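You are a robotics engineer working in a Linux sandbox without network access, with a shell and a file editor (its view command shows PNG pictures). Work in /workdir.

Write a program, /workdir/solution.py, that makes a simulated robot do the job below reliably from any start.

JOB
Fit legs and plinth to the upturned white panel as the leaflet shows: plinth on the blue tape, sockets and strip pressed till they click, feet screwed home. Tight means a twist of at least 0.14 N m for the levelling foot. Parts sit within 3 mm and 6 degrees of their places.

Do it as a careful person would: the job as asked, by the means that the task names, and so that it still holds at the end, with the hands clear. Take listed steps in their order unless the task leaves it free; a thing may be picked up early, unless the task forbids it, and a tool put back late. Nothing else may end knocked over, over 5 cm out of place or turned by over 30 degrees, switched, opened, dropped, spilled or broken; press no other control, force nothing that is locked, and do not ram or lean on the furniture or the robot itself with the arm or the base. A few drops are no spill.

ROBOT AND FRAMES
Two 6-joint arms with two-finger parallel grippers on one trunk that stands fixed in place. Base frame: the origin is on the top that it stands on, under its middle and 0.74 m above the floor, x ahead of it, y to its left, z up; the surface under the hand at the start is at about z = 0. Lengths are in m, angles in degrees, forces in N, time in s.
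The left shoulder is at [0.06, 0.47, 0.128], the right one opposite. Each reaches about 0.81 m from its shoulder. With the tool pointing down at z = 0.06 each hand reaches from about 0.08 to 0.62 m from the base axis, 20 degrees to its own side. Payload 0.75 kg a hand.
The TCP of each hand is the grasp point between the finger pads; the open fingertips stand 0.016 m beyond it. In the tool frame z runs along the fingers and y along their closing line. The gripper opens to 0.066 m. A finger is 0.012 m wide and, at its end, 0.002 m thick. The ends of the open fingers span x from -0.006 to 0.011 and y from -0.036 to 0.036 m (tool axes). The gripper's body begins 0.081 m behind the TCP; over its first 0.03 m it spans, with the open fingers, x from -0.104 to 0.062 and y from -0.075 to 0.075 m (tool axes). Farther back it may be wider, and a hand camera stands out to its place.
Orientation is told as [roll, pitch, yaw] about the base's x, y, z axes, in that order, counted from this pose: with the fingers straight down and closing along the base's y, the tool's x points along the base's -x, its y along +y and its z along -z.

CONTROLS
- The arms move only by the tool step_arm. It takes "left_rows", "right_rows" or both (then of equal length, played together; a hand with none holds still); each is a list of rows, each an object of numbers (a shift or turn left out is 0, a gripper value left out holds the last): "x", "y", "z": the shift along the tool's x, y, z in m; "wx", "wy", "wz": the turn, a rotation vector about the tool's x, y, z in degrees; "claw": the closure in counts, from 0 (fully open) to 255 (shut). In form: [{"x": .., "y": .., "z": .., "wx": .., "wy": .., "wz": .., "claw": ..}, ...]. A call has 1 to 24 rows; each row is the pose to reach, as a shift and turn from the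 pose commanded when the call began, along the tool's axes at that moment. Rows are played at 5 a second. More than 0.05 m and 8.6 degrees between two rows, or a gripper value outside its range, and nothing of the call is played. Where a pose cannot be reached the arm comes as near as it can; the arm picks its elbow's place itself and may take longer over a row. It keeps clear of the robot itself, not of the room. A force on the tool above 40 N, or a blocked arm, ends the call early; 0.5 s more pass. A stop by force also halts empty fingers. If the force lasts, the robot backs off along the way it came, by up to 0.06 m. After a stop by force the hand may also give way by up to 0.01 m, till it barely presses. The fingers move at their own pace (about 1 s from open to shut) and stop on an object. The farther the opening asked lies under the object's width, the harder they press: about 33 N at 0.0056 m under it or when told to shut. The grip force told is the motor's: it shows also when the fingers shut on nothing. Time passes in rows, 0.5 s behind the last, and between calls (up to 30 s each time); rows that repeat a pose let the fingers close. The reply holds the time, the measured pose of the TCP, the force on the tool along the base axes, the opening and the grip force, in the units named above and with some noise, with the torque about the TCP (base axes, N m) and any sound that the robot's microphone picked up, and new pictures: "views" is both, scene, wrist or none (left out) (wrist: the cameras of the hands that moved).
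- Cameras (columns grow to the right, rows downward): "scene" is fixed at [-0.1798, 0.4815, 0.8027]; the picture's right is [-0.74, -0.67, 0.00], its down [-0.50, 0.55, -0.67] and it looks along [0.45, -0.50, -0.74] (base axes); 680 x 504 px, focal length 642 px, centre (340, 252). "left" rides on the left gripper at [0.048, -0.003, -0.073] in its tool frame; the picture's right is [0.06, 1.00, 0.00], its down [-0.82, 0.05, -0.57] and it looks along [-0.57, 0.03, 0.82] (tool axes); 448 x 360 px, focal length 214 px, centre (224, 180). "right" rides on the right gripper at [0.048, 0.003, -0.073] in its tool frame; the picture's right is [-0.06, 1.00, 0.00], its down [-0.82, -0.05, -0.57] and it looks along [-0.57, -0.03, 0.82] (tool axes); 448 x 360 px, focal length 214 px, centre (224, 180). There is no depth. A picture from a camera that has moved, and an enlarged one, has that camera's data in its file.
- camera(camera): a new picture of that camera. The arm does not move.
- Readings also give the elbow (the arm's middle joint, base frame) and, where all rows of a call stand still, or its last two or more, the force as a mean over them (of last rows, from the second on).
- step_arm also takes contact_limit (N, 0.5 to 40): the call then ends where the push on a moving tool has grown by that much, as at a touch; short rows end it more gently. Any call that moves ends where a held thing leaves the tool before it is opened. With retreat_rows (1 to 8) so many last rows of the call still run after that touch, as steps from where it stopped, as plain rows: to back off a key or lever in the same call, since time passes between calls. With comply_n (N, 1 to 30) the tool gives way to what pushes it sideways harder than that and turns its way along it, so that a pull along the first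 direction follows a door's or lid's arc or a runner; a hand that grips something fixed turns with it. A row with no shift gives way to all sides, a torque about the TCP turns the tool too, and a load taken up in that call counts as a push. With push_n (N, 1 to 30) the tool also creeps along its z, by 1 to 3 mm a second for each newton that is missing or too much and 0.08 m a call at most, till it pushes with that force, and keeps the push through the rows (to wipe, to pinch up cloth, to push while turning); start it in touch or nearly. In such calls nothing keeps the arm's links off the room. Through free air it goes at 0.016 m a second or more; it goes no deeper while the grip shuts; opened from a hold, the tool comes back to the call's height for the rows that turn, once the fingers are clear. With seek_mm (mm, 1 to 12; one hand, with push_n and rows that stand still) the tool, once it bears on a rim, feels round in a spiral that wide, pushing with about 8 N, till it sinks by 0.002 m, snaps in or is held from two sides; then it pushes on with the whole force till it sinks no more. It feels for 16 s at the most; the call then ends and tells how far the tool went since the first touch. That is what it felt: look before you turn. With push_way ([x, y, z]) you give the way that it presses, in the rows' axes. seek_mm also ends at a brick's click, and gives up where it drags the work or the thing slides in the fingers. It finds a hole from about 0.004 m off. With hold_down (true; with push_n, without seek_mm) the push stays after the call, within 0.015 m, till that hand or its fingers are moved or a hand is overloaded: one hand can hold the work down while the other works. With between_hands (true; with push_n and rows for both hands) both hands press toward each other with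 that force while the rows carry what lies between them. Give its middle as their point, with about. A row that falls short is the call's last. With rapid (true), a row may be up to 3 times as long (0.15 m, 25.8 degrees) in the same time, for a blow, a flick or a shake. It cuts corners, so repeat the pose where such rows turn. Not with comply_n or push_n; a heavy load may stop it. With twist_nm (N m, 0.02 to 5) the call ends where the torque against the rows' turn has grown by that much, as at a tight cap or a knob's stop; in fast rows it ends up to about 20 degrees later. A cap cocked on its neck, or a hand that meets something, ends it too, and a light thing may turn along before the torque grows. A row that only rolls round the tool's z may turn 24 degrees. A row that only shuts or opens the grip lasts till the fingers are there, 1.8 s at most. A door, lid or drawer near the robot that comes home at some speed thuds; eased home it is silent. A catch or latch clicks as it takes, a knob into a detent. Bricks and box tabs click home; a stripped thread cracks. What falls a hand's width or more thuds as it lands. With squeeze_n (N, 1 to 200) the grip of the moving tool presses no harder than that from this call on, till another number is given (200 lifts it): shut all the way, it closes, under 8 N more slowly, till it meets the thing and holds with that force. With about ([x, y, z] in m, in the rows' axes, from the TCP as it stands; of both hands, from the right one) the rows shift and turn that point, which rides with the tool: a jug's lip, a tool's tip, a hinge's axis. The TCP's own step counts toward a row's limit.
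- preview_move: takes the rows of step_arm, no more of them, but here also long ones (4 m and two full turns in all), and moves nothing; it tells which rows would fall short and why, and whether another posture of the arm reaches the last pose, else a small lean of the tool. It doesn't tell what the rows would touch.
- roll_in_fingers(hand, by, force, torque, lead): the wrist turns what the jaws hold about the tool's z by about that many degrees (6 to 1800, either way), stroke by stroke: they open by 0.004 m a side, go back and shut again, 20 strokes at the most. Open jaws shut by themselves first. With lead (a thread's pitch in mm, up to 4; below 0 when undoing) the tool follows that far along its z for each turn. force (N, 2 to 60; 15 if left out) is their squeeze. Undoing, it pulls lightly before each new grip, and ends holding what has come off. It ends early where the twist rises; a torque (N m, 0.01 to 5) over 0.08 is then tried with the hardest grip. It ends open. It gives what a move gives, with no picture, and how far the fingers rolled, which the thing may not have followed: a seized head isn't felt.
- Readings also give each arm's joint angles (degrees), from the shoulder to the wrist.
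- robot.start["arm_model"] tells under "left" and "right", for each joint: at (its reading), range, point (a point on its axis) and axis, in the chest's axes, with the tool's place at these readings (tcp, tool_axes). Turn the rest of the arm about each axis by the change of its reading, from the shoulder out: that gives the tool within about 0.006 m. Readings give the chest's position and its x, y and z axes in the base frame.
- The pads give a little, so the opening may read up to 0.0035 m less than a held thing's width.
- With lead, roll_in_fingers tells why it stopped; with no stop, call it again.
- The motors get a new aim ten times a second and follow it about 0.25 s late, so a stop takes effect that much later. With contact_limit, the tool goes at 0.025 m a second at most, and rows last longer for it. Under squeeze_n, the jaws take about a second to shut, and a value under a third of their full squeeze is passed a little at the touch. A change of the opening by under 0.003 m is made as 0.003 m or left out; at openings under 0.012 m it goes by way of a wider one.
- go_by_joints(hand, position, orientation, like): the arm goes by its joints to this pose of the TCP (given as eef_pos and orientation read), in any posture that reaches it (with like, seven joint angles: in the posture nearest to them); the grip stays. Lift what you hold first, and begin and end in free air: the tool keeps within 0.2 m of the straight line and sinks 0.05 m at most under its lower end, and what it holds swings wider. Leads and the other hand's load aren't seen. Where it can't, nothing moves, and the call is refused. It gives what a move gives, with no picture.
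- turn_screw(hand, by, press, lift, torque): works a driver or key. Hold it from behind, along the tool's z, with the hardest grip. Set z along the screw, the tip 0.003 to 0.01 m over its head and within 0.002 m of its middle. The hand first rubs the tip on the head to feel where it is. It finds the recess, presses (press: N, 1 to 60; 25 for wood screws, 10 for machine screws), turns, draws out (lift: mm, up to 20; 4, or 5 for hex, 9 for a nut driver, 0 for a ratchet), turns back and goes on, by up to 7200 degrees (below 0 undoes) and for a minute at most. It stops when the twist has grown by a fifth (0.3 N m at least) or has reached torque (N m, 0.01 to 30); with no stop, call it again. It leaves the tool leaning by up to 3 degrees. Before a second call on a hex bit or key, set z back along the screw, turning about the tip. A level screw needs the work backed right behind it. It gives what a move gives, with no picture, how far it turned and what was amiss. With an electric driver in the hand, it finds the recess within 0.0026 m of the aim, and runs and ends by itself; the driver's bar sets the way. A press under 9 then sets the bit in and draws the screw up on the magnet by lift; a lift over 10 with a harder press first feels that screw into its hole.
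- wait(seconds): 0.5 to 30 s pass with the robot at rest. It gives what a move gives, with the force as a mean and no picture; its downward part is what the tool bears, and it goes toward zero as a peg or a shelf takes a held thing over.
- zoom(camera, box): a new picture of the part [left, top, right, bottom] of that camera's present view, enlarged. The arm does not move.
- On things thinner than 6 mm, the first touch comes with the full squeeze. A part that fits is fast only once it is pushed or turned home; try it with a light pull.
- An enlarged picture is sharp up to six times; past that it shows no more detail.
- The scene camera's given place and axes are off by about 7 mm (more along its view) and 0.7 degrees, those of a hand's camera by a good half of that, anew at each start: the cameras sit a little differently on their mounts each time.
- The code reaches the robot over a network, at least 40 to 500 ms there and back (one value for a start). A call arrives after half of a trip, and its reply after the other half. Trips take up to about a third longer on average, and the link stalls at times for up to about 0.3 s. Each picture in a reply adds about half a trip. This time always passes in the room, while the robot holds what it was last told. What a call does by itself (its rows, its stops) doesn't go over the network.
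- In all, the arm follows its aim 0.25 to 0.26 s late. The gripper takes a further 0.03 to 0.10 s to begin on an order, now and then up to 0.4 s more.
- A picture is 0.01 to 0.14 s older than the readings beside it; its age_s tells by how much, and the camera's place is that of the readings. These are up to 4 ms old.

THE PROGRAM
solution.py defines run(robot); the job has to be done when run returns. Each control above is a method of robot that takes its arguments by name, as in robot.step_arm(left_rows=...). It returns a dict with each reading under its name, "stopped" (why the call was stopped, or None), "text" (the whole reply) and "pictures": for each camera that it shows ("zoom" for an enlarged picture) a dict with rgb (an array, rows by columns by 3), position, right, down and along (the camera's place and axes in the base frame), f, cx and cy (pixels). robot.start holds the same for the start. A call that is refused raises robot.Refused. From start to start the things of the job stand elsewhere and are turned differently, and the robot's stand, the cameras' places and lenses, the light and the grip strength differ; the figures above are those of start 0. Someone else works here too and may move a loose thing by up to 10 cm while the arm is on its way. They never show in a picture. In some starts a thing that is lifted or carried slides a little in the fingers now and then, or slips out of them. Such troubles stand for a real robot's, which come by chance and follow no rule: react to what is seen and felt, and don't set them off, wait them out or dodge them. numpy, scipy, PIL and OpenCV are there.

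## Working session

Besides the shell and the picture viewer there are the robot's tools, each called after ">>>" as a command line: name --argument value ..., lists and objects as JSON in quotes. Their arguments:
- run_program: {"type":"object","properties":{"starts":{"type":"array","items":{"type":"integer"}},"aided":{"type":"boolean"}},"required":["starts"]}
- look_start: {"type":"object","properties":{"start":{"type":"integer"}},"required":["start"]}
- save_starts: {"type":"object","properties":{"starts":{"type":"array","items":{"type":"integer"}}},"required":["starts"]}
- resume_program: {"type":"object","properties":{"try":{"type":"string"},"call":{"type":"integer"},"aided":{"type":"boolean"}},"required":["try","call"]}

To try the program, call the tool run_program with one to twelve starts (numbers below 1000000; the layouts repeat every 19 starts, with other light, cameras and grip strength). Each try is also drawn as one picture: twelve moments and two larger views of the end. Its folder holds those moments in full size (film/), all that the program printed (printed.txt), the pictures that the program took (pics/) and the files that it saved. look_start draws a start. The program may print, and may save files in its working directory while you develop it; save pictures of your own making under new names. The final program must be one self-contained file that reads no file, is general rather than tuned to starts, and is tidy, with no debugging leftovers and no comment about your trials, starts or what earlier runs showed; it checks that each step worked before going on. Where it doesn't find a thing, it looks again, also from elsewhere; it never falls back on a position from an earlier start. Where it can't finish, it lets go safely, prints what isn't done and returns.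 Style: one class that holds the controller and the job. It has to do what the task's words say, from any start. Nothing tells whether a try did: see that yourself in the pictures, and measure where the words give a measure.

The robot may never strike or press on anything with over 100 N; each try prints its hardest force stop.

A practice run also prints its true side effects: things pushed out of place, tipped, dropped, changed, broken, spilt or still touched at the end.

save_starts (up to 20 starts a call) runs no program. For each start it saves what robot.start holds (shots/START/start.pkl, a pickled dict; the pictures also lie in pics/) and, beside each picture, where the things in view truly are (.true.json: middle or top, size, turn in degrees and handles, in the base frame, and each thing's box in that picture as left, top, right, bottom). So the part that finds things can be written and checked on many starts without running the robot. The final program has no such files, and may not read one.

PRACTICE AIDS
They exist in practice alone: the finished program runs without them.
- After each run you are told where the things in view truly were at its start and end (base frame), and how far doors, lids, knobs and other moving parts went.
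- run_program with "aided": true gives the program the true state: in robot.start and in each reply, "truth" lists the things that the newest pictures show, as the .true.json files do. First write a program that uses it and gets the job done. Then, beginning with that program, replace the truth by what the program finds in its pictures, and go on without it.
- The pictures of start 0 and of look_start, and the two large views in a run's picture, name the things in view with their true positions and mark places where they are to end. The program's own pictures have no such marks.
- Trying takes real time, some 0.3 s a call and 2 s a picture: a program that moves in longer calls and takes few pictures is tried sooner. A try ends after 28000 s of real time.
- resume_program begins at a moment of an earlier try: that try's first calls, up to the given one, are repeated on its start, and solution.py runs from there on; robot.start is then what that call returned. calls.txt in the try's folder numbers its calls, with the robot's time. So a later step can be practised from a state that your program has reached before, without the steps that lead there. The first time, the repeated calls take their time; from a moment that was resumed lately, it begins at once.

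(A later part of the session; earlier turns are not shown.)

View /workdir/tmp/end_strips.png

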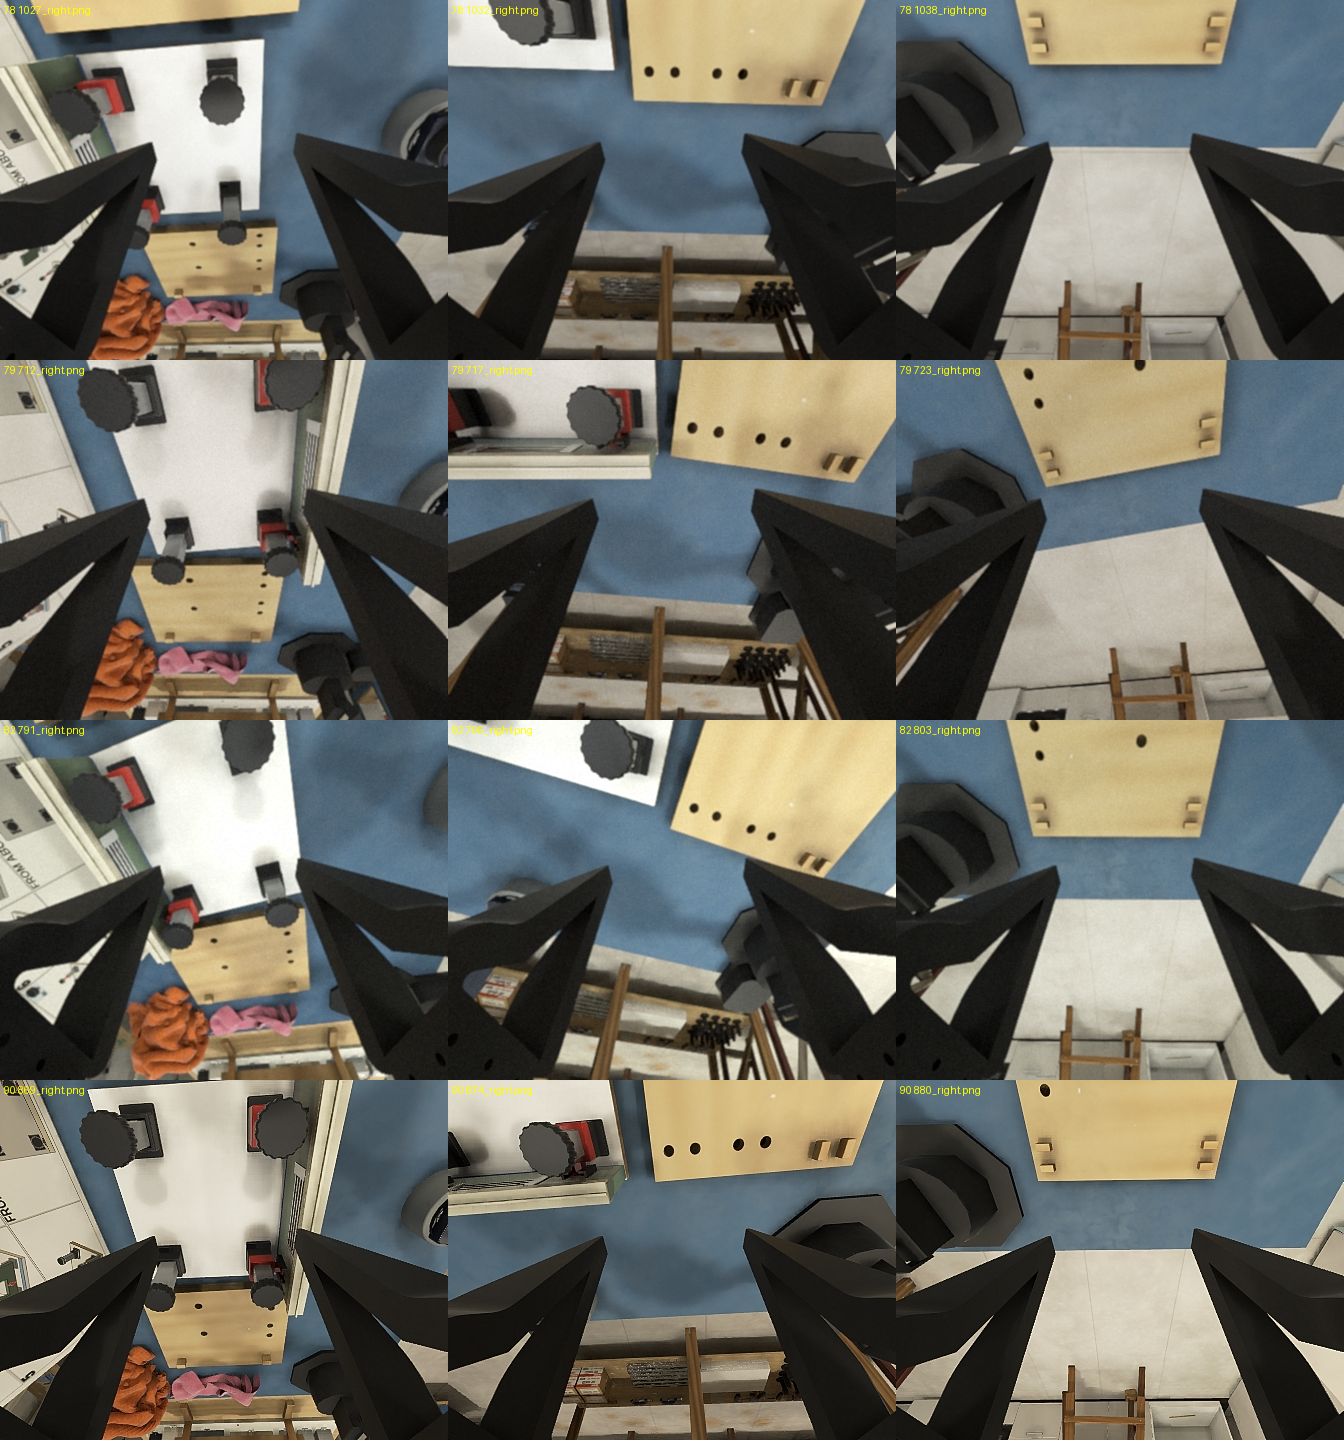

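View /workdir/tmp/end_scene.png

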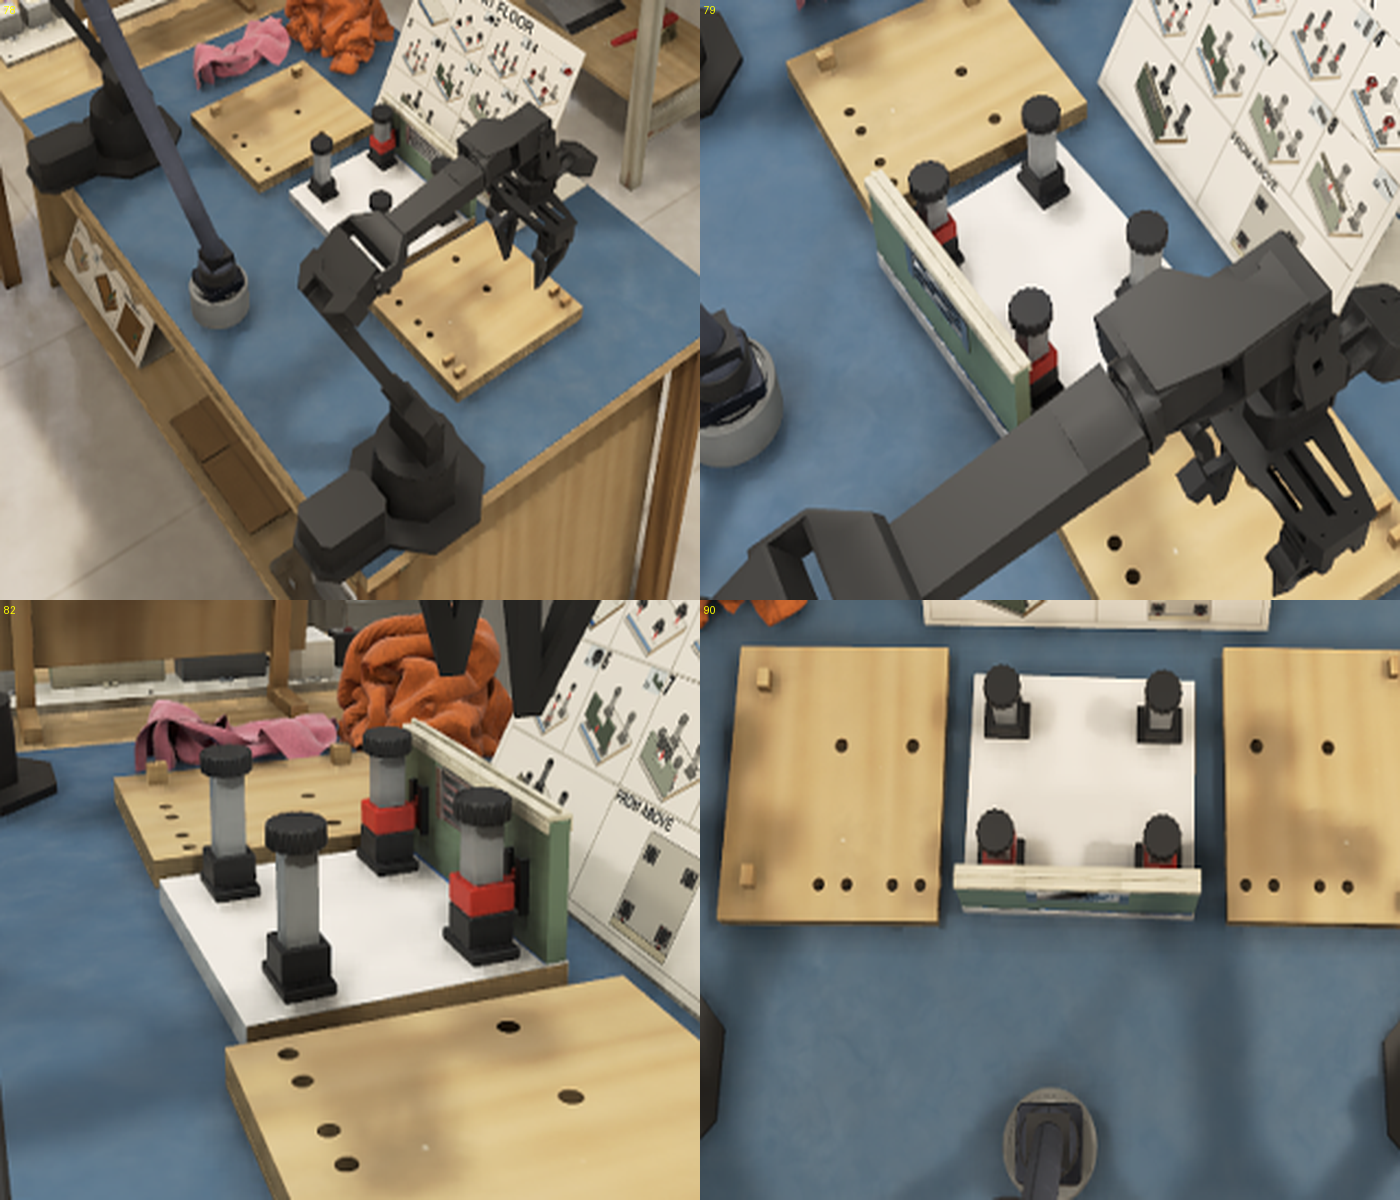

